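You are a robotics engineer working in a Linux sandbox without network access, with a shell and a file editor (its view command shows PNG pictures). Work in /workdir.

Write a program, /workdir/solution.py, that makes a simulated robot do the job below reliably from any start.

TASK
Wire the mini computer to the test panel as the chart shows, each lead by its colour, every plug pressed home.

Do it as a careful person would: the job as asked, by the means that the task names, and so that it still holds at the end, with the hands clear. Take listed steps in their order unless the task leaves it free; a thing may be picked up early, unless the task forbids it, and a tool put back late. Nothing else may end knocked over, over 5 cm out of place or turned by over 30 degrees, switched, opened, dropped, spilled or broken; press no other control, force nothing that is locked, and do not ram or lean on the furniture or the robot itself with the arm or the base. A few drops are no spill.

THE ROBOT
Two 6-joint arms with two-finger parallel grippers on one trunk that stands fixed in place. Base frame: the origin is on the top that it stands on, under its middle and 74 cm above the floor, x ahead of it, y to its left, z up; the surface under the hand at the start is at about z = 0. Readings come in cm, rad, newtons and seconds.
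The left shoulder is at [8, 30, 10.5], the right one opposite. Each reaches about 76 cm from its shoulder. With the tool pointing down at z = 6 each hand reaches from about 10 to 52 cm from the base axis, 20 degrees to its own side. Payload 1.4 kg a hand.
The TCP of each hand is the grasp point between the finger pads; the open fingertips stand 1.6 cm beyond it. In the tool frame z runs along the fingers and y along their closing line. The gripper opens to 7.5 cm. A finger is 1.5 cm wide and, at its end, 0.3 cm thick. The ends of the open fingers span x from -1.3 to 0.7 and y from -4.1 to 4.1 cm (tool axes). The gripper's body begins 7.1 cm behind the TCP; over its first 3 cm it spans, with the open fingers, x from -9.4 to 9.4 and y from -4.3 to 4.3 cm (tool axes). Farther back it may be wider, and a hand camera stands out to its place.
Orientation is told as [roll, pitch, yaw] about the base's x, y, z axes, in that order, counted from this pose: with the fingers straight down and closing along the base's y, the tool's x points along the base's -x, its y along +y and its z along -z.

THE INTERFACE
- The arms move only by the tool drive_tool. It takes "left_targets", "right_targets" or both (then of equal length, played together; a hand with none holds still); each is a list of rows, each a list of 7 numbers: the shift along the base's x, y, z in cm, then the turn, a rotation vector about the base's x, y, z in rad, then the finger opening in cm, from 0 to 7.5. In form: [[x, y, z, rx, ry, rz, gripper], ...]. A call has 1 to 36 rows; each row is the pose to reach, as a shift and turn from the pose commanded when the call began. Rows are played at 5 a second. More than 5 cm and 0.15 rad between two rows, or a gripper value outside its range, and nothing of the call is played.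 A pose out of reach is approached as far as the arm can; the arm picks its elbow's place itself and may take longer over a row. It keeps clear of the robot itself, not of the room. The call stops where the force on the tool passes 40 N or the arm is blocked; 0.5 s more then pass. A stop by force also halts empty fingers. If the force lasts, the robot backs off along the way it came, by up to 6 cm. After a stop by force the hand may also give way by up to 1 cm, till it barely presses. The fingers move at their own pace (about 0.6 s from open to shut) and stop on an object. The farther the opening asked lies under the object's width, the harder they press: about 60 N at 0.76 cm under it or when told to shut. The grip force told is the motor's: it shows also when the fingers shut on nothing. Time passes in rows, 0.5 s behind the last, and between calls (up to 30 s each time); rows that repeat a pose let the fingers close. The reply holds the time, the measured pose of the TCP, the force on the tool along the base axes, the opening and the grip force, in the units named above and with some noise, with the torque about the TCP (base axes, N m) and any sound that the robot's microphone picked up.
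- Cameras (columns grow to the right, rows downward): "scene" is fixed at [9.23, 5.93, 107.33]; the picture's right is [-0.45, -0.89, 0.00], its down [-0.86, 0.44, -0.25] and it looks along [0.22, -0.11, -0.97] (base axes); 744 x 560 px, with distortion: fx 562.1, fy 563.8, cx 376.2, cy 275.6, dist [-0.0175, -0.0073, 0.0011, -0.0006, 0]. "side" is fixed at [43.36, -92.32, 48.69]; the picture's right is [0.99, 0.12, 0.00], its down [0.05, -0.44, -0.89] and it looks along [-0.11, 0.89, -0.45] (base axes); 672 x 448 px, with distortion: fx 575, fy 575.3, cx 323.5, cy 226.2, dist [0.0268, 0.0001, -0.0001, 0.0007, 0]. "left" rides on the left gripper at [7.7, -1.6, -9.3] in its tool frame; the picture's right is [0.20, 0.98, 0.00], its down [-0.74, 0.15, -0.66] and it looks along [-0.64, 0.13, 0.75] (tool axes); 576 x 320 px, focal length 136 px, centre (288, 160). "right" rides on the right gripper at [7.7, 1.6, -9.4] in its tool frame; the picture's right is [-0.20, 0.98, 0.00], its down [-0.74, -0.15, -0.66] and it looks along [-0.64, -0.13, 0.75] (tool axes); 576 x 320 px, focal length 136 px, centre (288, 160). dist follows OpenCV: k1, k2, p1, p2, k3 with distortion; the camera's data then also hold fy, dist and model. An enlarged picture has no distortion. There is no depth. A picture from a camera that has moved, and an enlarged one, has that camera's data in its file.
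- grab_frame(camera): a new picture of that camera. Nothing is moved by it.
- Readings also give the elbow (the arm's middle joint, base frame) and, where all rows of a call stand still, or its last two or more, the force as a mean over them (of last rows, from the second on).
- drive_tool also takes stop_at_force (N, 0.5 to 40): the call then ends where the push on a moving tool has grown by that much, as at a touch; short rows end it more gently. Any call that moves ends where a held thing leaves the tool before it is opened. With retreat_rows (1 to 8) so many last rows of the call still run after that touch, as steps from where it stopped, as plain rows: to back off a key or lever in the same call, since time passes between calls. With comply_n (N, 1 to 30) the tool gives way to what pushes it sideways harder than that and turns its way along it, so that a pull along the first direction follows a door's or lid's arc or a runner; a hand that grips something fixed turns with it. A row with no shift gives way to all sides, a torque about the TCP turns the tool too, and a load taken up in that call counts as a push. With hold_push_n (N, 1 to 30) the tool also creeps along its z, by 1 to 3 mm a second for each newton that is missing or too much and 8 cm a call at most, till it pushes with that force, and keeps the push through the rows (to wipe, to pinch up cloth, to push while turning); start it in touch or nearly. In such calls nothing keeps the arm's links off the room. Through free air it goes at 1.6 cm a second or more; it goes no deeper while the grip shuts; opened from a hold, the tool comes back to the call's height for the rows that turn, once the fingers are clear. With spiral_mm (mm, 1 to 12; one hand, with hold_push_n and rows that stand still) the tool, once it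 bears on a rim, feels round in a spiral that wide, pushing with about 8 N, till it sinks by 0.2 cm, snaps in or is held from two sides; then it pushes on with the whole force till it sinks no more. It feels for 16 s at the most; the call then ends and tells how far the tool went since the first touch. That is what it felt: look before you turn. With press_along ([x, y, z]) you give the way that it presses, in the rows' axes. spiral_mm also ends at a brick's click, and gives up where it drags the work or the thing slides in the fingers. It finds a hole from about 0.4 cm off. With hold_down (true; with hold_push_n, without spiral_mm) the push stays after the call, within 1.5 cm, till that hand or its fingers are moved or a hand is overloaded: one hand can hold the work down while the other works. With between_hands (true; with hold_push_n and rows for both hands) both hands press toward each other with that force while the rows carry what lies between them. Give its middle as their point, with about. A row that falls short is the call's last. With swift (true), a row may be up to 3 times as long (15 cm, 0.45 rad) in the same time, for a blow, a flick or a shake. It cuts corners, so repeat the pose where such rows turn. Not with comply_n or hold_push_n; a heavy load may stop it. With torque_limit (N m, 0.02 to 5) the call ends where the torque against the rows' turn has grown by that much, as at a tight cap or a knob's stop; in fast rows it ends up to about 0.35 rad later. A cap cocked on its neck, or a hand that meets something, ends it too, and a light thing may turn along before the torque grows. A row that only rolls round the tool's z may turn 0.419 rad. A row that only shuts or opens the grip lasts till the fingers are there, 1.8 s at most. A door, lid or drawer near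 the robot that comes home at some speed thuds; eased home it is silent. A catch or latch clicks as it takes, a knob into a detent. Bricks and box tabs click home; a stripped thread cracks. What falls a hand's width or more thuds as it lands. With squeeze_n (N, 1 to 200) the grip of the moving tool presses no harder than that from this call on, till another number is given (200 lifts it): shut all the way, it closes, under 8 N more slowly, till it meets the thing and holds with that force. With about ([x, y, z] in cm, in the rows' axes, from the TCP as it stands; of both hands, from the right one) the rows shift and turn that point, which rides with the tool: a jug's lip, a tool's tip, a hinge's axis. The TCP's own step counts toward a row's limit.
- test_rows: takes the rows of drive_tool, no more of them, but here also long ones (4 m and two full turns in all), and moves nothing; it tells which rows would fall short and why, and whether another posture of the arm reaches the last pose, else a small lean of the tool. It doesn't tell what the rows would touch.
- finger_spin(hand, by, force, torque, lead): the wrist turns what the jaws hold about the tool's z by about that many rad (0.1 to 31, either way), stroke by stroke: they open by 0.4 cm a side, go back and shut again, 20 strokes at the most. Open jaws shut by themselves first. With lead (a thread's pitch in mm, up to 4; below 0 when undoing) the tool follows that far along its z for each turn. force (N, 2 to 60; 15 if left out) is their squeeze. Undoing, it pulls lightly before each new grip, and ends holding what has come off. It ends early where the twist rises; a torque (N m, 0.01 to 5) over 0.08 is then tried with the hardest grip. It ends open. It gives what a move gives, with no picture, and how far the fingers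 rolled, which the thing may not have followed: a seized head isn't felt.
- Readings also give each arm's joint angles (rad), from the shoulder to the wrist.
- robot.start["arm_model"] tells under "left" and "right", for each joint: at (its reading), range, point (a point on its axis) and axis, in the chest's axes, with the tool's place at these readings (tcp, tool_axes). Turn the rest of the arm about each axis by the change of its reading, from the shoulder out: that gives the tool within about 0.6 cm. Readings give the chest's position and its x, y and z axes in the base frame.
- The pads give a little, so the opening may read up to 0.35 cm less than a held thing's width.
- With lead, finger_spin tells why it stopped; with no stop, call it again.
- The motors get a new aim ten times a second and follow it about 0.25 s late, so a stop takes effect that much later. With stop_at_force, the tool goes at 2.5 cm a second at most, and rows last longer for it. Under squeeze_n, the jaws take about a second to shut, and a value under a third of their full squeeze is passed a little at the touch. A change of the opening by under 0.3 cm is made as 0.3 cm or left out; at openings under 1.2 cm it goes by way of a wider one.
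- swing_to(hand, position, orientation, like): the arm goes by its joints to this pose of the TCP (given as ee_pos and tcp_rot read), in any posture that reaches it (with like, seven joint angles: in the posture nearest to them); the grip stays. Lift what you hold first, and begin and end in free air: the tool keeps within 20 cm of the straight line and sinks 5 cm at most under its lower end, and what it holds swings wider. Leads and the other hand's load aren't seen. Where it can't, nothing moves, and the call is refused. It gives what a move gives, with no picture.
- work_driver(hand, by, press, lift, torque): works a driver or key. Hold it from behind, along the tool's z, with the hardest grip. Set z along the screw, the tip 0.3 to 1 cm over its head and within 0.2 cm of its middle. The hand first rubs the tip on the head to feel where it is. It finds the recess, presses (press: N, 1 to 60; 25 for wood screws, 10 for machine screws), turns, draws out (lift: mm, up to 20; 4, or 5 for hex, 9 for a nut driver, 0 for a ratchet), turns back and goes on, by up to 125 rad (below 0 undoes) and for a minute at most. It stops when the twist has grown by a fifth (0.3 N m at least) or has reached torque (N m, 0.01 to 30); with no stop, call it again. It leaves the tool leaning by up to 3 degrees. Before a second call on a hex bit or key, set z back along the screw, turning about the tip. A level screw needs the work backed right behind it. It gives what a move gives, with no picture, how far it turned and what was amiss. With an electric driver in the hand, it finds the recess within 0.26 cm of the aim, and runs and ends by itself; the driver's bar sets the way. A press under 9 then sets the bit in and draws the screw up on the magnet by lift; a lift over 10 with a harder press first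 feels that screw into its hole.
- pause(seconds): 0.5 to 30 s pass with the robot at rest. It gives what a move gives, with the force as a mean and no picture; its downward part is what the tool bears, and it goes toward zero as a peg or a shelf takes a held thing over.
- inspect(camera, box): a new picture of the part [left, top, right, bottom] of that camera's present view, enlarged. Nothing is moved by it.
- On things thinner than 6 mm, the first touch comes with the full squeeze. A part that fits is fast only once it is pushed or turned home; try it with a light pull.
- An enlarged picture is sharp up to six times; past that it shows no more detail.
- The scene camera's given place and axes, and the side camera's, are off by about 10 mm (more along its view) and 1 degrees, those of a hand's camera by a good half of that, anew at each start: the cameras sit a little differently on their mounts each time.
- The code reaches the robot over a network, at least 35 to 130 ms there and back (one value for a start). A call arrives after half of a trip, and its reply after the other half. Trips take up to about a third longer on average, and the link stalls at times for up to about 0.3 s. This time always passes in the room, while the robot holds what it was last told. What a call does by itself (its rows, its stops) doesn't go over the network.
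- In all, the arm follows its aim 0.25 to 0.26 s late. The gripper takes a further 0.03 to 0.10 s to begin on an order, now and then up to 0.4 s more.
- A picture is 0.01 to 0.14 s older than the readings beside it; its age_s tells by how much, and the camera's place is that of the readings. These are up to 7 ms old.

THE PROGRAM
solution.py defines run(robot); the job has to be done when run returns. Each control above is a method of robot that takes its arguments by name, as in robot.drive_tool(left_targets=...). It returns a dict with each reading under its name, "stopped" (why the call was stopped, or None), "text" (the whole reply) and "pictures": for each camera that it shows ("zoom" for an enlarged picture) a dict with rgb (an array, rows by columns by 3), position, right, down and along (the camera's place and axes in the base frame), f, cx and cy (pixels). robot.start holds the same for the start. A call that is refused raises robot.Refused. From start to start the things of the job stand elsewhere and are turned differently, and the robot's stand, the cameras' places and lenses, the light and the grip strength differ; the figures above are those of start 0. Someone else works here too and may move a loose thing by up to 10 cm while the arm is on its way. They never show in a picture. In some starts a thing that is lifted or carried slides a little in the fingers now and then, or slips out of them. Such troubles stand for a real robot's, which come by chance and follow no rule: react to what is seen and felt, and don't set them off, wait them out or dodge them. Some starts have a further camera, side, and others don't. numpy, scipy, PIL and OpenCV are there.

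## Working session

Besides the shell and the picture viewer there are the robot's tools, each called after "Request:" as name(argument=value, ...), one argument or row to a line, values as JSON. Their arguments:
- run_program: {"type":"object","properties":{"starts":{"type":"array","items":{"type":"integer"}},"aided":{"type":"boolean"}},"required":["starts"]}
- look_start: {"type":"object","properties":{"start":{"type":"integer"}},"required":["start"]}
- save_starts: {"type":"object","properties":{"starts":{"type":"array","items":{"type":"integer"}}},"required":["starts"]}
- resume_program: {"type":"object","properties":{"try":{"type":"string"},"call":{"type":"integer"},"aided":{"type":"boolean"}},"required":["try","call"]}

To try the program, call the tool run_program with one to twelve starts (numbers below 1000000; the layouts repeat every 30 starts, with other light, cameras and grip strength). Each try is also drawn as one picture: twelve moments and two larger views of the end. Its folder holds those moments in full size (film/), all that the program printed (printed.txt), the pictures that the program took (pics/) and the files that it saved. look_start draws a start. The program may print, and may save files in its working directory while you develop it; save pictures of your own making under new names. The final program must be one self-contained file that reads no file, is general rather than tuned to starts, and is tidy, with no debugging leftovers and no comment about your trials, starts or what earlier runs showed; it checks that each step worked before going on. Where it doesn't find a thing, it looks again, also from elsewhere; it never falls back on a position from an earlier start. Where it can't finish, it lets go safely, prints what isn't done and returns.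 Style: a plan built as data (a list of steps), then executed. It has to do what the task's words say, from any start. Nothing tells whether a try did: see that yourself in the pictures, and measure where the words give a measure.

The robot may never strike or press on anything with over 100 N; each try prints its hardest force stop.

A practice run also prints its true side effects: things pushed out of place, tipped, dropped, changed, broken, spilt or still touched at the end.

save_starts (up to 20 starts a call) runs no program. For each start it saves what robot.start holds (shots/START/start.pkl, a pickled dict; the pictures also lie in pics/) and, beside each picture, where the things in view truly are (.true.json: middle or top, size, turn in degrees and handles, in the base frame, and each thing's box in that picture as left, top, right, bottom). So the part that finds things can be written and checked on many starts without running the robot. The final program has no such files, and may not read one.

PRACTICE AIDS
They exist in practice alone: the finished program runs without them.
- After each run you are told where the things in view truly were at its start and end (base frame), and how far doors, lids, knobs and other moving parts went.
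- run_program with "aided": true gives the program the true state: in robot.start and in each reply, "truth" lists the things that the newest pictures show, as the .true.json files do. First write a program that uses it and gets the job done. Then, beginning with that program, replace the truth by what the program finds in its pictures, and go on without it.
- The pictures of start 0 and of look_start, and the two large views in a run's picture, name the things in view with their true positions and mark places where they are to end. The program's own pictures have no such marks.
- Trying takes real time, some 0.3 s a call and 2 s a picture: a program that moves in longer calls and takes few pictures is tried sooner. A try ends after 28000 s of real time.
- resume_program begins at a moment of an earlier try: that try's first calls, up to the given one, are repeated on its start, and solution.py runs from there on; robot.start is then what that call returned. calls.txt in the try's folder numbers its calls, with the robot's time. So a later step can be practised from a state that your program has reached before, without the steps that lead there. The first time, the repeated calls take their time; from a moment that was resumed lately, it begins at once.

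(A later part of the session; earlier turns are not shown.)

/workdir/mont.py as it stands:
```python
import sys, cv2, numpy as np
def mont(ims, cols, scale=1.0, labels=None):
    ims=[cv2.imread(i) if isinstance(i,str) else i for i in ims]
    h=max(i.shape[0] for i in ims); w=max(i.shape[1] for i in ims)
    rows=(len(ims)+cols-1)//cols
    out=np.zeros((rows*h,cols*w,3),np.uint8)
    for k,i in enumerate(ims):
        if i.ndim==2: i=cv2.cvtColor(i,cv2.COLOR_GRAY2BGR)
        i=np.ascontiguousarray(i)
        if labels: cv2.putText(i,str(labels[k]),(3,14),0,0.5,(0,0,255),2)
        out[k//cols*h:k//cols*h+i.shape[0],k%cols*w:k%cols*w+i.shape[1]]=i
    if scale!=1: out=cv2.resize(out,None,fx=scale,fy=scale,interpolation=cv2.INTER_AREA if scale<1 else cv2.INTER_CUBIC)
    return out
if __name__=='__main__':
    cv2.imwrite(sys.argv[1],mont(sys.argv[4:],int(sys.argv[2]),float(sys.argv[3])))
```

Request:
run_program(
  starts=[109,110,111,113,114,115,116,117,118,119,120,121],
)

```text
start 109: the program ran to its end; ended at 666 s after 398 calls; force stops 0; side effects: none; picture: runs/048_start109/film.png
truly, at the start (base frame, cm): black test lead middle [33.7, 6.8, 0.3]; black lead plug middle [33.5, 39.1, 0.6], turned 1.0 degrees; black lead plug middle [34.4, -25.6, 0.6], turned -180.0 degrees; green test lead middle [35.3, -3.0, 0.3]; green lead plug middle [35.8, 28.5, 0.6], turned 9.0 degrees; green lead plug middle [31.6, -34.5, 0.6], turned 176.0 degrees; red test lead middle [13.9, -5.2, 0.2]; red lead plug middle [13.5, 27.3, 0.5], turned 1.0 degrees; red lead plug middle [14.4, -37.6, 0.5], turned -179.0 degrees; white test lead middle [28.8, -12.4, 0.2]; white lead plug middle [28.5, 20.0, 0.5], turned 1.0 degrees; white lead plug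 middle [29.2, -44.9, 0.5], turned -179.0 degrees; yellow test lead middle [23.3, -4.7, 0.3]; yellow lead plug middle [20.9, 27.7, 0.6], turned 4.0 degrees; yellow lead plug middle [25.7, -37.2, 0.6], turned -176.0 degrees; thumb nut middle [25.2, -52.3, 1.6], turned 180.0 degrees
truly, at the end (base frame, cm): black test lead middle [27.7, 2.9, 1.5]; black lead plug middle [38.9, 23.0, 4.5], turned -90.0 degrees; black lead plug middle [38.9, -20.0, 4.6], turned -90.0 degrees; green test lead middle [28.5, -5.7, 1.6]; green lead plug middle [38.9, 19.0, 4.6], turned -90.0 degrees; green lead plug middle [38.9, -24.0, 4.6], turned -89.0 degrees; red test lead middle [27.3, -8.9, 2.1]; red lead plug middle [39.0, 15.0, 4.5], turned -90.0 degrees; red lead plug middle [39.0, -32.0, 4.6], turned -91.0 degrees; white test lead middle [25.3, -8.5, 1.5]; white lead plug middle [39.0, 11.0, 4.6], turned -90.0 degrees; white lead plug middle [39.0, -28.0, 4.6], turned -90.0 degrees; yellow test lead middle [26.1, -13.8, 1.9]; yellow lead plug middle [39.1, 7.0, 4.6], turned -90.0 degrees; yellow lead plug middle [39.0, -36.0, 4.6], turned -91.0 degrees; thumb nut middle [25.2, -52.3, 1.6], turned 180.0 degrees
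All ten plugs are home.

start 110: the program ran to its end; ended at 697 s after 429 calls; force stops 1, the hardest at 40 N; side effects: none; picture: runs/048_start110/film.png
truly, at the start (base frame, cm): black test lead middle [20.1, -8.6, 0.3]; black lead plug middle [14.1, 23.2, 0.6], turned 11.0 degrees; black lead plug middle [26.1, -40.4, 0.6], turned -169.0 degrees; green test lead middle [34.1, -10.4, 0.3]; green lead plug middle [33.5, 22.0, 0.6], turned 1.0 degrees; green lead plug middle [34.9, -42.7, 0.6], turned -178.0 degrees; red test lead middle [13.5, -18.2, 0.2]; red lead plug middle [11.2, 14.2, 0.5], turned 4.0 degrees; red lead plug middle [15.8, -50.6, 0.5], turned -176.0 degrees; white test lead middle [38.8, -18.1, 0.2]; white lead plug middle [39.2, 14.3, 0.5], turned -1.0 degrees; white lead plug middle [38.5, -50.6, 0.5], turned 179.0 degrees; yellow test lead middle [36.2, -1.7, 0.3]; yellow lead plug middle [34.9, 30.7, 0.6], turned 3.0 degrees; yellow lead plug middle [36.2, -34.2, 0.6], turned 177.0 degrees; wiring chart middle [62.1, -13.9, 17.9], turned -90.0 degrees
truly, at the end (base frame, cm): black test lead middle [26.0, -4.2, 2.0]; black lead plug middle [38.9, 18.0, 4.6], turned -89.0 degrees; black lead plug middle [38.9, -25.0, 4.5], turned -90.0 degrees; green test lead middle [26.5, -7.1, 1.5]; green lead plug middle [38.9, 14.0, 4.6], turned -90.0 degrees; green lead plug middle [38.9, -29.0, 4.6], turned -90.0 degrees; red test lead middle [27.2, -13.7, 2.3]; red lead plug middle [39.0, 10.0, 4.6], turned -89.0 degrees; red lead plug middle [39.0, -36.9, 4.6], turned -91.0 degrees; white test lead middle [26.0, -10.8, 1.6]; white lead plug middle [39.0, 6.0, 4.6], turned -90.0 degrees; white lead plug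 middle [39.0, -32.9, 4.6], turned -91.0 degrees; yellow test lead middle [26.1, -18.9, 1.6]; yellow lead plug middle [39.0, 2.0, 4.6], turned -89.0 degrees; yellow lead plug middle [39.0, -41.0, 4.6], turned -90.0 degrees; thumb nut middle [25.2, -57.3, 1.6], turned 180.0 degrees
All ten plugs are home.

start 111: the program ran to its end; ended at 846 s after 511 calls; force stops 0; side effects: none; picture: runs/048_start111/film.png
truly, at the start (base frame, cm): black test lead middle [18.4, -5.8, 0.3]; black lead plug middle [26.4, 25.4, 0.6], turned -12.0 degrees; black lead plug middle [13.0, -37.5, 0.6], turned 172.0 degrees; green test lead middle [33.9, -2.0, 0.3]; green lead plug middle [31.9, 29.8, 0.6], turned -1.0 degrees; green lead plug middle [33.4, -33.9, 0.6], turned -180.0 degrees; red test lead middle [20.4, -1.3, 0.4]; red lead plug middle [22.6, 30.7, 0.5], turned -4.0 degrees; red lead plug middle [17.8, -33.2, 0.5], turned 174.0 degrees; white test lead middle [31.1, -12.6, 0.3]; white lead plug middle [35.4, 19.2, 0.5], turned -8.0 degrees; white lead plug middle [28.0, -44.8, 0.5], turned 174.0 degrees; yellow test lead middle [20.6, -9.5, 0.4]; yellow lead plug middle [21.3, 22.6, 0.6], turned -1.0 degrees; yellow lead plug middle [19.7, -41.7, 0.6], turned 177.0 degrees; spacer middle [20.8, -52.3, 1.7], turned -90.0 degrees
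truly, at the end (base frame, cm): black test lead middle [26.4, 0.7, 1.7]; black lead plug middle [38.9, 23.0, 4.5], turned -91.0 degrees; black lead plug middle [38.9, -20.0, 4.5], turned -90.0 degrees; green test lead middle [26.9, -3.1, 1.4]; green lead plug middle [38.9, 19.0, 4.5], turned -90.0 degrees; green lead plug middle [38.9, -24.0, 4.5], turned -90.0 degrees; red test lead middle [27.3, -7.9, 2.0]; red lead plug middle [39.0, 15.0, 4.5], turned -90.0 degrees; red lead plug middle [39.0, -32.0, 4.6], turned -91.0 degrees; white test lead middle [26.1, -10.1, 1.5]; white lead plug middle [39.0, 11.0, 4.6], turned -90.0 degrees; white lead plug middle [39.0, -28.0, 4.6], turned -90.0 degrees; yellow test lead middle [25.8, -13.8, 2.0]; yellow lead plug middle [39.1, 7.0, 4.6], turned -90.0 degrees; yellow lead plug middle [39.0, -36.0, 4.5], turned -91.0 degrees; thumb nut middle [25.2, -52.3, 1.6], turned 180.0 degrees
All ten plugs are home.

start 113: the program ran to its end; ended at 1565 s after 1099 calls; force stops 1, the hardest at 40 N; side effects: none; picture: runs/048_start113/film.png
truly, at the start (base frame, cm): black test lead middle [26.3, 0.4, 0.3]; black lead plug middle [28.3, 32.4, 0.6], turned -5.0 degrees; black lead plug middle [24.2, -31.5, 0.6], turned -177.0 degrees; green test lead middle [36.4, 0.9, 0.3]; green lead plug middle [38.8, 32.9, 0.6], turned -8.0 degrees; green lead plug middle [33.9, -31.1, 0.6], turned 173.0 degrees; red test lead middle [18.5, 4.1, 0.2]; red lead plug middle [18.8, 36.5, 0.5], turned -1.0 degrees; red lead plug middle [18.1, -28.4, 0.5], turned 179.0 degrees; white test lead middle [38.6, -13.4, 0.2]; white lead plug middle [38.8, 18.9, 0.5], turned 2.0 degrees; white lead plug middle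 [35.8, -45.5, 0.5], turned 171.0 degrees; yellow test lead middle [25.3, -10.4, 0.3]; yellow lead plug middle [22.7, 21.5, 0.6], turned -1.0 degrees; yellow lead plug middle [28.5, -42.3, 0.6], turned -175.0 degrees; thumb nut middle [25.2, -52.3, 1.6], turned 180.0 degrees
truly, at the end (base frame, cm): black test lead middle [27.0, 0.4, 1.5]; black lead plug middle [38.9, 23.0, 4.5], turned -90.0 degrees; black lead plug middle [38.9, -20.0, 4.5], turned -90.0 degrees; green test lead middle [26.3, -1.5, 1.7]; green lead plug middle [38.9, 19.0, 4.5], turned -90.0 degrees; green lead plug middle [38.9, -24.0, 4.6], turned -90.0 degrees; red test lead middle [27.1, -8.6, 2.2]; red lead plug middle [39.0, 15.0, 4.5], turned -90.0 degrees; red lead plug middle [39.0, -32.0, 4.6], turned -91.0 degrees; white test lead middle [32.2, -10.0, 1.0]; white lead plug middle [39.1, 18.3, 0.5], turned 13.0 degrees; white lead plug middle [39.0, -28.0, 4.6], turned -90.0 degrees; yellow test lead middle [27.5, -12.5, 1.5]; yellow lead plug middle [39.1, 7.0, 4.6], turned -90.0 degrees; yellow lead plug middle [39.0, -36.0, 4.5], turned -91.0 degrees; thumb nut middle [25.2, -52.3, 1.6], turned 180.0 degrees

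The left hand was to plug the white lead into USB B, but: the lead is out of reach
The left hand was to plug the white lead into USB B, but: the lead is out of reach
The left hand was to plug the white lead into USB B, but: the lead is out of reach
The left hand was to plug the white lead into USB B, but: the lead is out of reach
The left hand was to plug the white lead into USB B, but: the lead is out of reach
The left hand was to plug the white lead into USB B, but: the lead is out of reach
The left hand was to plug the white lead into USB B, but: the plug is not to be seen
The left hand was to plug the white lead into USB B, but: the plug is not to be seen
The left hand was to plug the white lead into USB B, but: the plug is not to be seen
The left hand was to plug the white lead into USB B, but: the plug is not to be seen
The left hand was to plug the white lead into USB B, but: the plug is not to be seen
The left hand was to plug the white lead into USB B, but: the plug is not to be seen
The left hand was to plug the white lead into USB B, but: the plug is not to be seen
The left hand was to plug the white lead into USB B, but: the plug is not to be seen
The left hand was to plug the white lead into USB B, but: the plug is not to be seen
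The left hand was to plug the white lead into USB B, but: the plug is not to be seen
The left hand was to plug the white lead into USB B, but: the plug is not to be seen
The left hand was to plug the white lead into USB B, but: the plug is not to be seen
The left hand was to plug the white lead into USB B, but: the plug is not to be seen
The left hand was to plug the white lead into USB B, but: the plug is not to be seen
The left hand was to plug the white lead into USB B, but: the plug is not to be seen
The left hand was to plug the white lead into USB B, but: the plug is not to be seen
The left hand was to plug the white lead into USB B, but: the plug is not to be seen
The left hand was to plug the white lead into USB B, but: the plug is not to be seen
The left hand was to plug the white lead into USB B, but: the plug is not to be seen
The left hand was to plug the white lead into USB B, but: the plug is not to be seen
The left hand was to plug the white lead into USB B, but: the plug is not to be seen
The left hand was to plug the white lead into USB B, but: the plug is not to be seen
The left hand was to plug the white lead into USB B, but: the plug is not to be seen
Not done: the white lead is not home in USB B

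start 114: the program ran to its end; ended at 829 s after 514 calls; force stops 0; side effects: none; picture: runs/048_start114/film.png
truly, at the start (base frame, cm): black test lead middle [21.3, -0.3, 0.3]; black lead plug middle [26.4, 31.2, 0.6], turned -1.0 degrees; black lead plug middle [16.2, -31.7, 0.6], turned -179.0 degrees; green test lead middle [34.7, -8.5, 0.3]; green lead plug middle [35.2, 23.8, 0.6], turned -1.0 degrees; green lead plug middle [34.4, -40.9, 0.6], turned 179.0 degrees; red test lead middle [17.8, -11.4, 0.3]; red lead plug middle [17.0, 20.6, 0.5], turned 3.0 degrees; red lead plug middle [17.9, -43.5, 0.5], turned 172.0 degrees; white test lead middle [29.7, -9.4, 0.2]; white lead plug middle [28.8, 23.1, 0.5], turned 2.0 degrees; white lead plug middle [30.7, -41.8, 0.5], turned -178.0 degrees; yellow test lead middle [22.3, -8.5, 0.3]; yellow lead plug middle [22.8, 23.8, 0.6], turned -1.0 degrees; yellow lead plug middle [21.9, -40.8, 0.6], turned 179.0 degrees; thumb nut middle [25.2, -52.3, 1.6], turned 180.0 degrees
truly, at the end (base frame, cm): black test lead middle [26.6, -0.6, 2.0]; black lead plug middle [38.9, 23.0, 4.6], turned -90.0 degrees; black lead plug middle [38.9, -20.0, 4.5], turned -90.0 degrees; green test lead middle [26.7, -2.3, 1.6]; green lead plug middle [38.9, 19.0, 4.5], turned -90.0 degrees; green lead plug middle [38.9, -24.0, 4.6], turned -90.0 degrees; red test lead middle [26.9, -8.7, 2.3]; red lead plug middle [39.0, 14.9, 4.6], turned -89.0 degrees; red lead plug middle [39.0, -32.0, 4.6], turned -91.0 degrees; white test lead middle [26.6, -8.6, 1.5]; white lead plug middle [39.0, 11.0, 4.5], turned -91.0 degrees; white lead plug middle [39.0, -28.1, 4.6], turned -89.0 degrees; yellow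 test lead middle [27.2, -12.0, 2.3]; yellow lead plug middle [39.0, 7.0, 4.5], turned -90.0 degrees; yellow lead plug middle [39.0, -36.0, 4.6], turned -91.0 degrees; thumb nut middle [25.2, -52.3, 1.6], turned 180.0 degrees
The left hand was to plug the yellow lead into LAN, but: another cord hangs over the plug
The left hand was to plug the yellow lead into LAN, but: another cord hangs over the plug
The left hand was to plug the yellow lead into LAN, but: another cord hangs over the plug
The left hand was to plug the yellow lead into LAN, but: another cord hangs over the plug
All ten plugs are home.

start 115: the program ran to its end; ended at 855 s after 515 calls; force stops 2, the hardest at 40 N; side effects: none; picture: runs/048_start115/film.png
truly, at the start (base frame, cm): black test lead middle [38.9, 3.4, 0.3]; black lead plug middle [39.2, 35.7, 0.6], turned 2.0 degrees; black lead plug middle [38.4, -29.0, 0.6], turned 179.0 degrees; green test lead middle [33.6, 1.7, 0.3]; green lead plug middle [33.7, 34.1, 0.6], turned -1.0 degrees; green lead plug middle [33.5, -30.5, 0.6], turned 171.0 degrees; red test lead middle [12.4, -11.2, 0.2]; red lead plug middle [14.1, 21.2, 0.5], turned -3.0 degrees; red lead plug middle [10.7, -43.6, 0.5], turned 177.0 degrees; white test lead middle [33.9, -9.3, 0.2]; white lead plug middle [37.8, 22.7, 0.5], turned -7.0 degrees; white lead plug middle [29.0, -41.2, 0.5], turned 174.0 degrees; yellow test lead middle [23.3, -6.6, 0.3]; yellow lead plug middle [21.5, 25.8, 0.6], turned 3.0 degrees; yellow lead plug middle [25.2, -39.1, 0.6], turned -177.0 degrees; thumb nut middle [25.2, -52.3, 1.6], turned 180.0 degrees
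truly, at the end (base frame, cm): black test lead middle [26.5, 1.6, 1.5]; black lead plug middle [38.9, 23.0, 4.5], turned -90.0 degrees; black lead plug middle [38.9, -20.0, 4.5], turned -90.0 degrees; green test lead middle [27.2, -1.1, 1.5]; green lead plug middle [38.9, 19.0, 4.5], turned -90.0 degrees; green lead plug middle [38.9, -24.0, 4.5], turned -90.0 degrees; red test lead middle [27.2, -8.8, 2.1]; red lead plug middle [39.0, 15.0, 4.5], turned -90.0 degrees; red lead plug middle [39.0, -32.0, 4.6], turned -91.0 degrees; white test lead middle [26.8, -6.9, 1.7]; white lead plug middle [39.0, 11.0, 4.5], turned -90.0 degrees; white lead plug middle [39.0, -28.0, 4.6], turned -90.0 degrees; yellow test lead middle [26.0, -14.3, 1.6]; yellow lead plug middle [39.0, 7.0, 4.5], turned -90.0 degrees; yellow lead plug middle [39.0, -36.0, 4.6], turned -90.0 degrees; thumb nut middle [25.2, -52.3, 1.6], turned 180.0 degrees
All ten plugs are home.

start 116: the program ran to its end; ended at 1637 s after 1272 calls; force stops 0; side effects: none; picture: runs/048_start116/film.png
truly, at the start (base frame, cm): black test lead middle [32.0, 3.4, 0.3]; black lead plug middle [31.7, 35.7, 0.6], turned 1.0 degrees; black lead plug middle [32.3, -29.0, 0.6], turned -179.0 degrees; green test lead middle [25.9, 1.6, 0.3]; green lead plug middle [24.2, 33.5, 0.6], turned 1.0 degrees; green lead plug middle [27.5, -30.5, 0.6], turned -176.0 degrees; red test lead middle [15.8, 6.2, 0.3]; red lead plug middle [17.7, 37.8, 0.5], turned -4.0 degrees; red lead plug middle [11.8, -24.2, 0.5], turned -170.0 degrees; white test lead middle [24.0, -9.6, 0.2]; white lead plug middle [26.0, 22.6, 0.5], turned -3.0 degrees; white lead plug middle [22.4, -42.0, 0.5],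 turned 177.0 degrees; yellow test lead middle [13.5, -11.7, 0.3]; yellow lead plug middle [16.0, 20.0, 0.6], turned -7.0 degrees; yellow lead plug middle [13.8, -43.9, 0.6], turned 178.0 degrees; wiring chart middle [56.5, -7.0, 17.9], turned -90.0 degrees
truly, at the end (base frame, cm): black test lead middle [22.4, 2.0, 1.6]; black lead plug middle [33.9, 23.0, 4.6], turned -90.0 degrees; black lead plug middle [33.9, -20.0, 4.5], turned -90.0 degrees; green test lead middle [22.6, -0.2, 1.6]; green lead plug middle [33.9, 19.0, 4.5], turned -90.0 degrees; green lead plug middle [33.9, -23.9, 4.5], turned -91.0 degrees; red test lead middle [23.1, -11.0, 2.3]; red lead plug middle [32.3, 10.5, 2.2], turned -84.0 degrees; red lead plug middle [34.0, -32.0, 4.6], turned -91.0 degrees; white test lead middle [22.3, -10.4, 1.8]; white lead plug middle [34.0, 11.1, 4.6], turned -91.0 degrees; white lead plug middle [34.0, -28.0, 4.6], turned -89.0 degrees; yellow test lead middle [21.6, -14.0, 1.7]; yellow lead plug middle [34.0, 7.0, 4.6], turned -90.0 degrees; yellow lead plug middle [34.0, -36.0, 4.6], turned -91.0 degrees; thumb nut middle [20.2, -52.3, 1.6], turned 180.0 degrees
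o USB A, but: the lead is not where it was
The left hand was to plug the red lead into USB A, but: the plug is not to be seen
The left hand was to plug the red lead into USB A, but: the lead is out of reach
The left hand was to plug the red lead into USB A, but: the plug is not to be seen
The left hand was to plug the red lead into USB A, but: the plug is not to be seen
The left hand was to plug the red lead into USB A, but: the lead is not where it was
The left hand was to plug the red lead into USB A, but: the plug is not to be seen
The left hand was to plug the red lead into USB A, but: the plug is not to be seen
The left hand was to plug the red lead into USB A, but: the lead is not where it was
The left hand was to plug the red lead into USB A, but: the plug is not to be seen
The left hand was to plug the red lead into USB A, but: the lead is not where it was
The left hand was to plug the red lead into USB A, but: the plug is not to be seen
The left hand was to plug the red lead into USB A, but: the lead is not where it was
The left hand was to plug the red lead into USB A, but: the plug is not to be seen
The left hand was to plug the red lead into USB A, but: the plug is not to be seen
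The left hand was to plug the red lead into USB A, but: the plug is not to be seen
The left hand was to plug the red lead into USB A, but: the plug is not to be seen
The left hand was to plug the red lead into USB A, but: the plug is not to be seen
The left hand was to plug the red lead into USB A, but: the plug is not to be seen
The left hand was to plug the red lead into USB A, but: the plug is not to be seen
The left hand was to plug the red lead into USB A, but: the plug is not to be seen
The left hand was to plug the red lead into USB A, but: the plug is not to be seen
The left hand was to plug the red lead into USB A, but: the plug is not to be seen
The left hand was to plug the red lead into USB A, but: the plug is not to be seen
The left hand was to plug the red lead into USB A, but: the plug is not to be seen
The left hand was to plug the red lead into USB A, but: the plug is not to be seen
The left hand was to plug the red lead into USB A, but: the plug is not to be seen
The left hand was to plug the red lead into USB A, but: the plug is not to be seen
The left hand was to plug the red lead into USB A, but: the plug is not to be seen
The left hand was to plug the red lead into USB A, but: the plug is not to be seen
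Not done: the red lead is not home in USB A

start 117: the program ran to its end; ended at 901 s after 537 calls; force stops 1, the hardest at 40 N; side effects: none; picture: runs/048_start117/film.png
truly, at the start (base frame, cm): black test lead middle [26.3, 0.2, 0.3]; black lead plug middle [28.3, 32.4, 0.6], turned -3.0 degrees; black lead plug middle [24.4, -32.1, 0.6], turned 177.0 degrees; green test lead middle [38.0, 2.9, 0.3]; green lead plug middle [39.8, 34.9, 0.6], turned -4.0 degrees; green lead plug middle [35.5, -28.9, 0.8], turned 176.0 degrees; red test lead middle [17.5, -9.4, 0.2]; red lead plug middle [16.7, 23.0, 0.5], turned 1.0 degrees; red lead plug middle [18.2, -41.9, 0.5], turned -179.0 degrees; white test lead middle [35.1, -12.9, 0.2]; white lead plug middle [36.0, 19.4, 0.5], turned -1.0 degrees; white lead plug middle [34.8, -45.4, 0.5], turned 179.0 degrees; yellow test lead middle [23.4, -11.3, 0.3]; yellow lead plug middle [22.9, 21.2, 0.6], turned 1.0 degrees; yellow lead plug middle [23.9, -43.8, 0.6], turned -179.0 degrees; spacer middle [20.8, -52.3, 1.7], turned -90.0 degrees
truly, at the end (base frame, cm): black test lead middle [26.3, 0.8, 1.8]; black lead plug middle [38.9, 23.0, 4.5], turned -90.0 degrees; black lead plug middle [38.9, -20.0, 4.5], turned -89.0 degrees; green test lead middle [26.3, -2.0, 1.7]; green lead plug middle [38.9, 19.0, 4.5], turned -90.0 degrees; green lead plug middle [38.9, -24.0, 4.5], turned -91.0 degrees; red test lead middle [26.9, -8.4, 2.1]; red lead plug middle [39.0, 15.0, 4.5], turned -90.0 degrees; red lead plug middle [39.0, -32.0, 4.6], turned -91.0 degrees; white test lead middle [26.4, -9.4, 1.4]; white lead plug middle [39.0, 11.0, 4.5], turned -90.0 degrees; white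 lead plug middle [39.0, -28.1, 4.6], turned -89.0 degrees; yellow test lead middle [26.7, -12.8, 2.1]; yellow lead plug middle [39.1, 7.0, 4.6], turned -90.0 degrees; yellow lead plug middle [39.0, -36.0, 4.6], turned -91.0 degrees; thumb nut middle [25.2, -52.3, 1.6], turned 180.0 degrees
The right hand was to plug the black lead into SUPPLY, but: another cord hangs over the plug
The right hand was to plug the black lead into SUPPLY, but: the fingers did not close on the lead alone
The right hand was to plug the black lead into SUPPLY, but: the fingers did not close on the lead alone
The right hand was to plug the black lead into SUPPLY, but: the fingers do not get down beside the lead
The left hand was to make room at the green plug, but: the lead is not where it was
The left hand was to make room at the green plug, but: the lead is not where it was
All ten plugs are home.

start 118: the program ran to its end; ended at 3360 s after 2363 calls; force stops 5, the hardest at 40 N; side effects: none; picture: runs/048_start118/film.png
truly, at the start (base frame, cm): black test lead middle [23.3, -1.1, 0.3]; black lead plug middle [20.8, 31.2, 0.6], turned 4.0 degrees; black lead plug middle [25.9, -33.4, 0.6], turned -175.0 degrees; green test lead middle [37.2, -2.1, 0.3]; green lead plug middle [36.8, 30.3, 0.6], turned -2.0 degrees; green lead plug middle [37.3, -34.4, 0.6], turned -180.0 degrees; red test lead middle [16.4, -10.3, 0.2]; red lead plug middle [16.3, 22.1, 0.5], turned 0.0 degrees; red lead plug middle [16.5, -42.8, 0.5], turned -180.0 degrees; white test lead middle [32.5, -12.3, 0.3]; white lead plug middle [38.0, 19.2, 0.5], turned -19.0 degrees; white lead plug middle [26.4, -43.8, 0.5], turned 172.0 degrees; yellow test lead middle [26.5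, -13.1, 0.3]; yellow lead plug middle [23.1, 19.2, 0.6], turned 5.0 degrees; yellow lead plug middle [30.9, -45.3, 0.6], turned -172.0 degrees; spacer middle [20.8, -52.3, 1.7], turned -90.0 degrees
truly, at the end (base frame, cm): black test lead middle [26.0, 1.7, 1.4]; black lead plug middle [38.9, 23.0, 4.4], turned -90.0 degrees; black lead plug middle [38.9, -20.0, 4.6], turned -91.0 degrees; green test lead middle [27.1, -1.0, 1.7]; green lead plug middle [38.9, 19.0, 4.5], turned -90.0 degrees; green lead plug middle [38.9, -23.9, 4.5], turned -91.0 degrees; red test lead middle [27.3, -8.9, 1.8]; red lead plug middle [39.0, 14.9, 4.5], turned -89.0 degrees; red lead plug middle [39.0, -32.0, 4.6], turned -91.0 degrees; white test lead middle [27.3, -6.3, 2.1]; white lead plug middle [39.0, 11.0, 4.5], turned -90.0 degrees; white lead plug middle [34.2, -18.8, 1.9], turned -169.0 degrees; yellow test lead middle [28.2, -10.8, 1.8]; yellow lead plug middle [39.0, 7.0, 4.5], turned -90.0 degrees; yellow lead plug middle [39.1, -36.0, 4.6], turned -90.0 degrees; thumb nut middle [25.2, -52.3, 1.6], turned 180.0 degrees
hand was to plug the white lead into USB B, but: the fingers did not close on the cord
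The left hand was to plug the white lead into USB B, but: the lead is out of reach there
The left hand was to plug the white lead into USB B, but: a plug came out of its socket
The left hand was to plug the white lead into USB B, but: the fingers did not close on the cord
The left hand was to plug the white lead into USB B, but: the fingers did not close on the cord
The left hand was to plug the yellow lead into LAN, but: the lead is out of reach there
The left hand was to plug the yellow lead into LAN, but: a plug came out of its socket
The left hand was to plug the yellow lead into LAN, but: another cord hangs over the plug
The left hand was to plug the green lead into VIDEO, but: the fingers did not close on the lead alone
The left hand was to plug the green lead into VIDEO, but: the fingers did not close on the lead alone
The right hand was to plug the white lead into KEYS, but: the lead is not where it was
The right hand was to plug the white lead into KEYS, but: the lead is out of reach
The right hand was to plug the white lead into KEYS, but: the plug is not to be seen
The right hand was to plug the white lead into KEYS, but: the plug is not to be seen
The right hand was to plug the white lead into KEYS, but: the plug is not to be seen
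The right hand was to plug the white lead into KEYS, but: the plug is not to be seen
The right hand was to plug the white lead into KEYS, but: the plug is not to be seen
The right hand was to plug the white lead into KEYS, but: the plug is not to be seen
The right hand was to plug the white lead into KEYS, but: the plug is not to be seen
The right hand was to plug the white lead into KEYS, but: the plug is not to be seen
The right hand was to plug the white lead into KEYS, but: the plug is not to be seen
The right hand was to plug the white lead into KEYS, but: the plug is not to be seen
The right hand was to plug the white lead into KEYS, but: the plug is not to be seen
The right hand was to plug the white lead into KEYS, but: the plug is not to be seen
The right hand was to plug the white lead into KEYS, but: the plug is not to be seen
The right hand was to plug the white lead into KEYS, but: the plug is not to be seen
The right hand was to plug the white lead into KEYS, but: the plug is not to be seen
The right hand was to plug the white lead into KEYS, but: the plug is not to be seen
Not done: the white lead is not home in KEYS

start 119: the program ran to its end; ended at 1065 s after 673 calls; force stops 0; side effects: none; picture: runs/048_start119/film.png
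truly, at the start (base frame, cm): black test lead middle [39.0, 6.1, 0.3]; black lead plug middle [40.5, 38.3, 0.6], turned -1.0 degrees; black lead plug middle [38.2, -26.2, 0.6], turned 179.0 degrees; green test lead middle [39.9, -2.7, 0.3]; green lead plug middle [41.7, 29.6, 0.8], turned -4.0 degrees; green lead plug middle [38.4, -35.0, 0.6], turned 178.0 degrees; red test lead middle [12.4, -6.7, 0.2]; red lead plug middle [13.0, 25.8, 0.5], turned -1.0 degrees; red lead plug middle [11.9, -39.1, 0.5], turned 179.0 degrees; white test lead middle [34.1, -9.7, 0.2]; white lead plug middle [37.3, 22.6, 0.5], turned -6.0 degrees; white lead plug middle [30.9, -42.0, 0.5], turned 174.0 degrees; yellow test lead middle [26.6, -0.8, 0.3]; yellow lead plug middle [29.9, 31.5, 0.6], turned -6.0 degrees; yellow lead plug middle [23.5, -33.2, 0.6], turned 174.0 degrees; thumb nut middle [25.2, -52.3, 1.6], turned 180.0 degrees
truly, at the end (base frame, cm): black test lead middle [26.5, 1.1, 1.6]; black lead plug middle [38.9, 23.0, 4.5], turned -90.0 degrees; black lead plug middle [38.9, -20.0, 4.6], turned -90.0 degrees; green test lead middle [26.7, -2.3, 1.6]; green lead plug middle [38.9, 19.0, 4.5], turned -90.0 degrees; green lead plug middle [38.9, -23.9, 4.6], turned -91.0 degrees; red test lead middle [27.1, -8.7, 2.4]; red lead plug middle [39.0, 15.0, 4.6], turned -90.0 degrees; red lead plug middle [39.0, -32.0, 4.6], turned -91.0 degrees; white test lead middle [28.1, -3.8, 1.7]; white lead plug middle [39.0, 11.0, 4.6], turned -90.0 degrees; white lead plug middle [39.0, -28.0, 4.6], turned -90.0 degrees; yellow test lead middle [26.6, -14.2, 1.4]; yellow lead plug middle [39.0, 7.0, 4.6], turned -90.0 degrees; yellow lead plug middle [39.1, -36.0,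 4.6], turned -90.0 degrees; thumb nut middle [25.2, -52.3, 1.6], turned 180.0 degrees
The right hand was to make room at the green plug, but: the lead is out of reach there
The right hand was to make room at the green plug, but: the fingers did not close on the lead alone
The right hand was to make room at the green plug, but: the lead is out of reach there
The right hand was to plug the green lead into SCREEN, but: the lead is out of reach there
The right hand was to plug the red lead into DISK, but: the lead is out of reach
The right hand was to plug the red lead into DISK, but: the lead is out of reach there
The right hand was to plug the red lead into DISK, but: the lead is out of reach there
The left hand was to make room at the green plug, but: the lead is not where it was
The left hand was to make room at the green plug, but: the lead is not where it was
All ten plugs are home.

start 120: the program ran to its end; ended at 707 s after 439 calls; force stops 1, the hardest at 40 N; side effects: none; picture: runs/048_start120/film.png
truly, at the start (base frame, cm): black test lead middle [31.4, -11.6, 0.3]; black lead plug middle [27.5, 20.1, 0.6], turned 0.0 degrees; black lead plug middle [35.6, -43.4, 0.6], turned -173.0 degrees; green test lead middle [29.7, -3.6, 0.3]; green lead plug middle [33.8, 28.4, 0.6], turned -5.0 degrees; green lead plug middle [26.5, -35.6, 0.6], turned 174.0 degrees; red test lead middle [16.7, -7.5, 0.2]; red lead plug middle [14.5, 24.8, 0.5], turned 4.0 degrees; red lead plug middle [19.0, -39.9, 0.5], turned -176.0 degrees; white test lead middle [33.6, -1.3, 0.3]; white lead plug middle [29.3, 30.7, 0.5], turned 3.0 degrees; white lead plug middle [37.9, -33.3, 0.5], turned -172.0 degrees; yellow test lead middle [22.2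, -9.9, 0.3]; yellow lead plug middle [21.7, 22.6, 0.6], turned 1.0 degrees; yellow lead plug middle [22.7, -42.4, 0.6], turned -179.0 degrees; spacer middle [20.8, -52.3, 1.7], turned -90.0 degrees
truly, at the end (base frame, cm): black test lead middle [29.1, -0.3, 1.5]; black lead plug middle [38.9, 23.0, 4.5], turned -90.0 degrees; black lead plug middle [38.9, -20.0, 4.6], turned -90.0 degrees; green test lead middle [26.5, -1.8, 1.4]; green lead plug middle [38.9, 19.0, 4.5], turned -90.0 degrees; green lead plug middle [38.9, -24.0, 4.5], turned -90.0 degrees; red test lead middle [27.2, -8.8, 2.1]; red lead plug middle [39.0, 15.0, 4.5], turned -90.0 degrees; red lead plug middle [39.0, -32.0, 4.6], turned -91.0 degrees; white test lead middle [25.9, -5.6, 1.6]; white lead plug middle [39.0, 11.0, 4.5], turned -90.0 degrees; white lead plug middle [39.0, -28.0, 4.6], turned -91.0 degrees; yellow test lead middle [26.2, -13.5, 1.6]; yellow lead plug middle [39.0, 7.0, 4.5], turned -90.0 degrees; yellow lead plug middle [39.0, -36.0, 4.6], turned -91.0 degrees; thumb nut middle [25.2, -52.3, 1.6], turned 180.0 degrees
All ten plugs are home.

start 121: the program ran to its end; ended at 763 s after 479 calls; force stops 0; side effects: none; picture: runs/048_start121/film.png
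truly, at the start (base frame, cm): black test lead middle [30.9, 3.7, 0.3]; black lead plug middle [36.8, 35.3, 0.6], turned -7.0 degrees; black lead plug middle [25.9, -27.8, 0.6], turned 173.0 degrees; green test lead middle [30.7, -1.8, 0.3]; green lead plug middle [32.3, 29.7, 0.6], turned 9.0 degrees; green lead plug middle [31.7, -32.8, 0.6], turned -168.0 degrees; red test lead middle [14.3, -4.8, 0.2]; red lead plug middle [16.7, 27.6, 0.5], turned -4.0 degrees; red lead plug middle [11.9, -37.2, 0.5], turned 176.0 degrees; white test lead middle [30.9, -9.3, 0.3]; white lead plug middle [29.7, 21.8, 0.5], turned -20.0 degrees; white lead plug middle [36.7, -40.9, 0.5], turned -176.0 degrees; yellow test lead middle [21.3, -2.6, 0.3]; yellow lead plug middle [22.2, 29.9, 0.6], turned -2.0 degrees; yellow lead plug middle [20.4, -35.1, 0.6], turned 178.0 degrees; thumb nut middle [25.2, -52.3, 1.6], turned 180.0 degrees
truly, at the end (base frame, cm): black test lead middle [26.7, -0.4, 1.6]; black lead plug middle [38.9, 23.0, 4.6], turned -90.0 degrees; black lead plug middle [38.9, -20.0, 4.5], turned -90.0 degrees; green test lead middle [26.4, -2.2, 1.6]; green lead plug middle [38.9, 19.0, 4.6], turned -90.0 degrees; green lead plug middle [38.9, -24.0, 4.5], turned -90.0 degrees; red test lead middle [26.9, -8.8, 2.2]; red lead plug middle [39.0, 15.0, 4.5], turned -90.0 degrees; red lead plug middle [39.0, -32.0, 4.6], turned -91.0 degrees; white test lead middle [26.1, -7.2, 1.6]; white lead plug middle [39.0, 11.0, 4.6], turned -90.0 degrees; white lead plug middle [39.0, -28.0, 4.6], turned -90.0 degrees; yellow test lead middle [26.3, -13.9, 1.9]; yellow lead plug middle [39.1, 7.0, 4.6], turned -90.0 degrees; yellow lead plug middle [39.0, -36.0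, 4.6], turned -91.0 degrees; thumb nut middle [25.2, -52.3, 1.6], turned 180.0 degrees
The right hand was to plug the white lead into KEYS, but: the lead is out of reach there
The right hand was to plug the red lead into DISK, but: the lead is out of reach
The right hand was to plug the red lead into DISK, but: the lead is out of reach
The right hand was to plug the red lead into DISK, but: the lead is out of reach
All ten plugs are home.
```

```bash
cd /workdir; cp -r src src_v9; for s in 113 116; do echo == $s; python3 sm.py 048_start$s | cut -c1-420 | head -32; done; cat nt.sh seg.sh
```

```text
== 113
S2 
34 R green(room): 0.82(34.1 -31.2)-98 | SHIFT i0 r2.2 n4 | grip -0.05 n6 | bed(31 -34)-77 c-1.9 | S2 0.81(30.6 -34.4)-81 
62 R white: 0.85(35.7 -45.5)-98 | grip -0.12 n11 | DONE | S2 
106 R green: 0.76(30.5 -34.7)-81 | grip -0.05 n18 | STOP row 5 (right hand): the held thing left the tool; the comma | !! stopped in row 5 (right hand): the held thing left t n18 
131 R green: 0.76(30.5 -34.7)-81 | S1 0.80(31.2 -34.9)-90 | grip -0.05 n21 | DONE | S2 
176 R black: 0.75(24.5 -31.3)-90 | grip -0.05 n28 | DONE | S2 
230 R red: 0.87(18.3 -28.3)-90 | SHIFT i0 r2.2 n35 | grip -0.08 n38 | bed(23 -32)-92 c-2.4 | S1 0.77(24.8 -32.3)-90 | grip -0.12 n41 | DONE | S2 
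305 R yellow: 0.79(28.4 -42.0)-83 | grip -0.1 n48 | DONE | S2 0.78(22.9 21.2)96 
354 L green(room): 0.78(38.0 28.6)89 | SHIFT i0 r2.3 n60 | grip -0.05 n62 | bed(32 30)92 c-3.4 | S2 0.77(31.6 30.9)89 
382 L white: 0.71(39.9 17.8)111 | SHIFT i14 r4.6 n65 | !! the lead is not where it was n66 
391 L white: 0.71(39.9 17.8)111 | S4 0.67(38.3 18.7)111 | !! the lead is out of reach n71 | S4 0.58(38.3 18.6)111 
419 L white(room): 0.58(38.3 18.6)111 | !! the lead is out of reach n76 | S6 0.75(40.7 18.0)111 
440 L white: 0.75(40.7 18.0)111 | !! the lead is out of reach n83 
440 L white: 0.75(40.7 18.0)111 | S6 0.64(40.8 17.9)111 | !! the lead is out of reach n90 | S8 0.54(40.8 17.9)111 
486 L white: 0.54(40.8 17.9)111 | !! the lead is out of reach n99 
486 L white: 0.54(40.8 17.9)111 | S8 0.49(38.3 18.6)111 | !! the lead is out of reach n108 | S8 0.47(40.8 17.9)111 
539 L white: 0.47(40.8 17.9)111 | !! the lead is out of reach n117 
539 L white: 0.47(40.8 17.9)111 | S8 0.41(38.3 18.6)111 | !! the lead is out of reach n126 | S8 0.40(40.8 18.0)111 
593 L green: 0.80(31.2 29.1)89 | grip -0.05 n137 | DONE | S8 
660 L white: 0.36(38.2 18.6)111 | !! the lead is out of reach n149 
660 L white: 0.36(38.2 18.6)111 | S8 | !! the plug is not to be seen n157 | S8 
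711 L black: 0.77(26.9 30.5)89 | grip -0.05 n167 | felt -0.226 | DONE | S8 
784 L yellow: 0.82(20.7 19.3)96 | SHIFT i0 r2.9 n180 | grip -0.1 n183 | bed(32 11)34 c0.3 | S1 0.75(35.6 10.9)21 | STOP row 5 (left hand): the force on the tool passed its limit a | grip -0.1 n186 | DONE | S8 
877 L red: 0.84(17.8 20.9)96 | SHIFT i0 r2.6 n198 | grip -0.1 n200 | bed(24 25)63 c-1.0 | S1 0.77(24.9 22.5)81 | grip -0.12 n203 | DONE | S8 
965 L white: | S8 | !! the plug is not to be seen n222 
983 L white: | S8 | !! the plug is not to be seen n230 | S8 
1019 L white: | S8 | !! the plug is not to be seen n246 
1037 L white: | S8 | !! the plug is not to be seen n254 | S8 
1077 L white: | S8 | !! the plug is not to be seen n275 
1095 L white: | S8 | !! the plug is not to be seen n283 | S8 
1131 L white: | S8 | !! the plug is not to be seen n299 
1149 L white: | S8 | !! the plug is not to be seen n307 | S8 
== 116
S3 
34 R black: 0.72(31.8 -28.8)-90 | SHIFT i0 r2.3 n5 | grip -0.03 n7 | bed(19 -15)-34 c-0.7 | S2 0.56(17.9 -15.9)-59 | grip -0.06 n11 | felt -0.205 | DONE | S3 
113 R green: 0.81(26.9 -30.4)-83 | grip -0.05 n20 | felt -0.233 | DONE | S3 
170 R white: 0.82(21.8 -42.0)-90 | grip -0.12 n30 | felt -0.237 | DONE | S3 
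222 R yellow: 0.85(13.3 -43.6)-90 | SHIFT i20 r3.4 n38 | HIGH 0.94 | HIGH 0.91 | HIGH 0.91 | !! the fingers do not get down beside the lead n42 
248 R yellow: 0.85(13.3 -43.6)-90 | S2 0.85(13.3 -43.6)-90 | SHIFT i0 r0.9 n45 | grip -0.1 n47 | bed(25 -36)-92 c-2.5 | S1 0.79(24.6 -38.5)-68 | grip -0.1 n50 | felt -0.224 | DONE | S3 
331 R red: 0.84(10.8 -26.1)-90 | SHIFT i5 r4.6 n58 | HIGH 1.02 | HIGH 1.0 | HIGH 1.01 | !! the fingers do not get down beside the lead n62 
360 R red: 0.84(10.8 -26.1)-90 | S3 0.83(10.8 -26.2)-90 | SHIFT i8 r3.4 n66 | HIGH 0.645 | grip -0.31 n68 | bed(27 -43)-63 c-0.4 | S1 0.83(24.7 -39.1)-75 | grip -0.09 n71 | DONE | check green 0.792 -0.162 0.149 | S2 0.85(16.4 22.7)89 
441 L white: 0.82(26.3 21.2)83 | HIGH 0.324 | grip -0.12 n85 | DONE | S2 
487 L yellow: 0.80(15.8 16.5)98 | SHIFT i8 r1.9 n91 | grip -0.2 n93 | bed(27 21)63 c2.9 | S2 0.58(20.8 18.6)96 | SHIFT i0 r1.4 n96 | grip -0.12 n100 | bed(15 13)20 c-2.6 | S8 0.52(17.3 14.0)38 | grip -0.12 n112 | DONE | S8 
660 L red: 0.69(32.5 9.0)171 | !! the lead is out of reach n128 
660 L red: 0.69(32.5 9.0)171 | S8 0.60(32.7 8.9)171 | !! the lead is out of reach n137 | S8 0.52(32.5 8.9)171 
706 L red: 0.52(32.5 8.9)171 | !! the lead is out of reach n146 
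706 L red: 0.52(32.5 8.9)171 | S8 0.44(32.6 8.9)171 | !! the lead is out of reach n155 | S8 0.37(32.6 8.9)171 
748 L black: 0.68(32.0 34.3)81 | grip -0.06 n165 | DONE | S8 
817 L red: 0.38(34.2 7.2)156 | SHIFT i5 r0.6 n178 | !! the lead is not where it was n179 
823 L red: 0.38(34.2 7.2)156 | S8 0.43(34.2 7.2)156 | SHIFT i10 r1.6 n188 | !! the lead is not where it was n189 | S8 0.38(32.5 8.9)171 
873 L green: 0.82(24.5 32.2)89 | grip -0.05 n199 | DONE | S8 
930 L red: 0.39(34.1 7.2)156 | SHIFT i12 r2.5 n211 | !! the lead is not where it was n212 
938 L red: 0.39(34.1 7.2)156 | S8 | !! the plug is not to be seen n220 | S8 0.38(32.5 8.9)171 
973 L red: 0.38(32.5 8.9)171 | !! the lead is out of reach n229 
973 L red: 0.38(32.5 8.9)171 | S8 | !! the plug is not to be seen n237 | S8 
1005 L red: | S8 | !! the plug is not to be seen n253 
1020 L red: | S8 0.37(34.2 7.2)156 | SHIFT i5 r0.6 n262 | !! the lead is not where it was n263 | S8 
1060 L red: | S8 | !! the plug is not to be seen n279 
1076 L red: | S8 | !! the plug is not to be seen n287 | S8 0.37(34.1 7.2)156 
1108 L red: 0.37(34.1 7.2)156 | SHIFT i14 r3.1 n296 | !! the lead is not where it was n297 
1116 L red: 0.37(34.1 7.2)156 | S8 | !! the plug is not to be seen n305 | S8 
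1151 L red: | S8 0.38(34.2 7.2)156 | SHIFT i5 r0.7 n322 | !! the lead is not where it was n323 
1172 L red: 0.38(34.2 7.2)156 | S8 | !! the plug is not to be seen n331 | S8 0.41(34.2 7.1)156 
1207 L red: 0.41(34.2 7.1)156 | SHIFT i17 r3.7 n345 | !! the lead is not where it was n347 
1215 L red: 0.41(34.2 7.1)156 | S8 | !! the plug is not to be seen n355 | S8 
#!/bin/bash
# nt.sh run cols scale n1 n2 ...
r=$(ls -d /workdir/runs/$1*|head -1); c=$2; s=$3; shift 3; f=""
for n in "$@"; do f="$f $r/notes/$(printf %03d $n).jpg"; done
python3 /workdir/mont.py /workdir/v/a.png $c $s $f
#!/bin/bash
# seg.sh run t0 t1 : log lines between two robot times
awk -v a=$2 -v b=$3 '$1=="play"{t=$5} t>=a&&t<=b' runs/$1*/out.txt | grep -v "note.*survey\|^survey\|^  test" | sed -E 's/ +/ /g; s/ wall.*//; s/^ play (left|right)/p/; s/\[ /[/g; s/ \]/]/g' | cut -c1-${4:-140}
```

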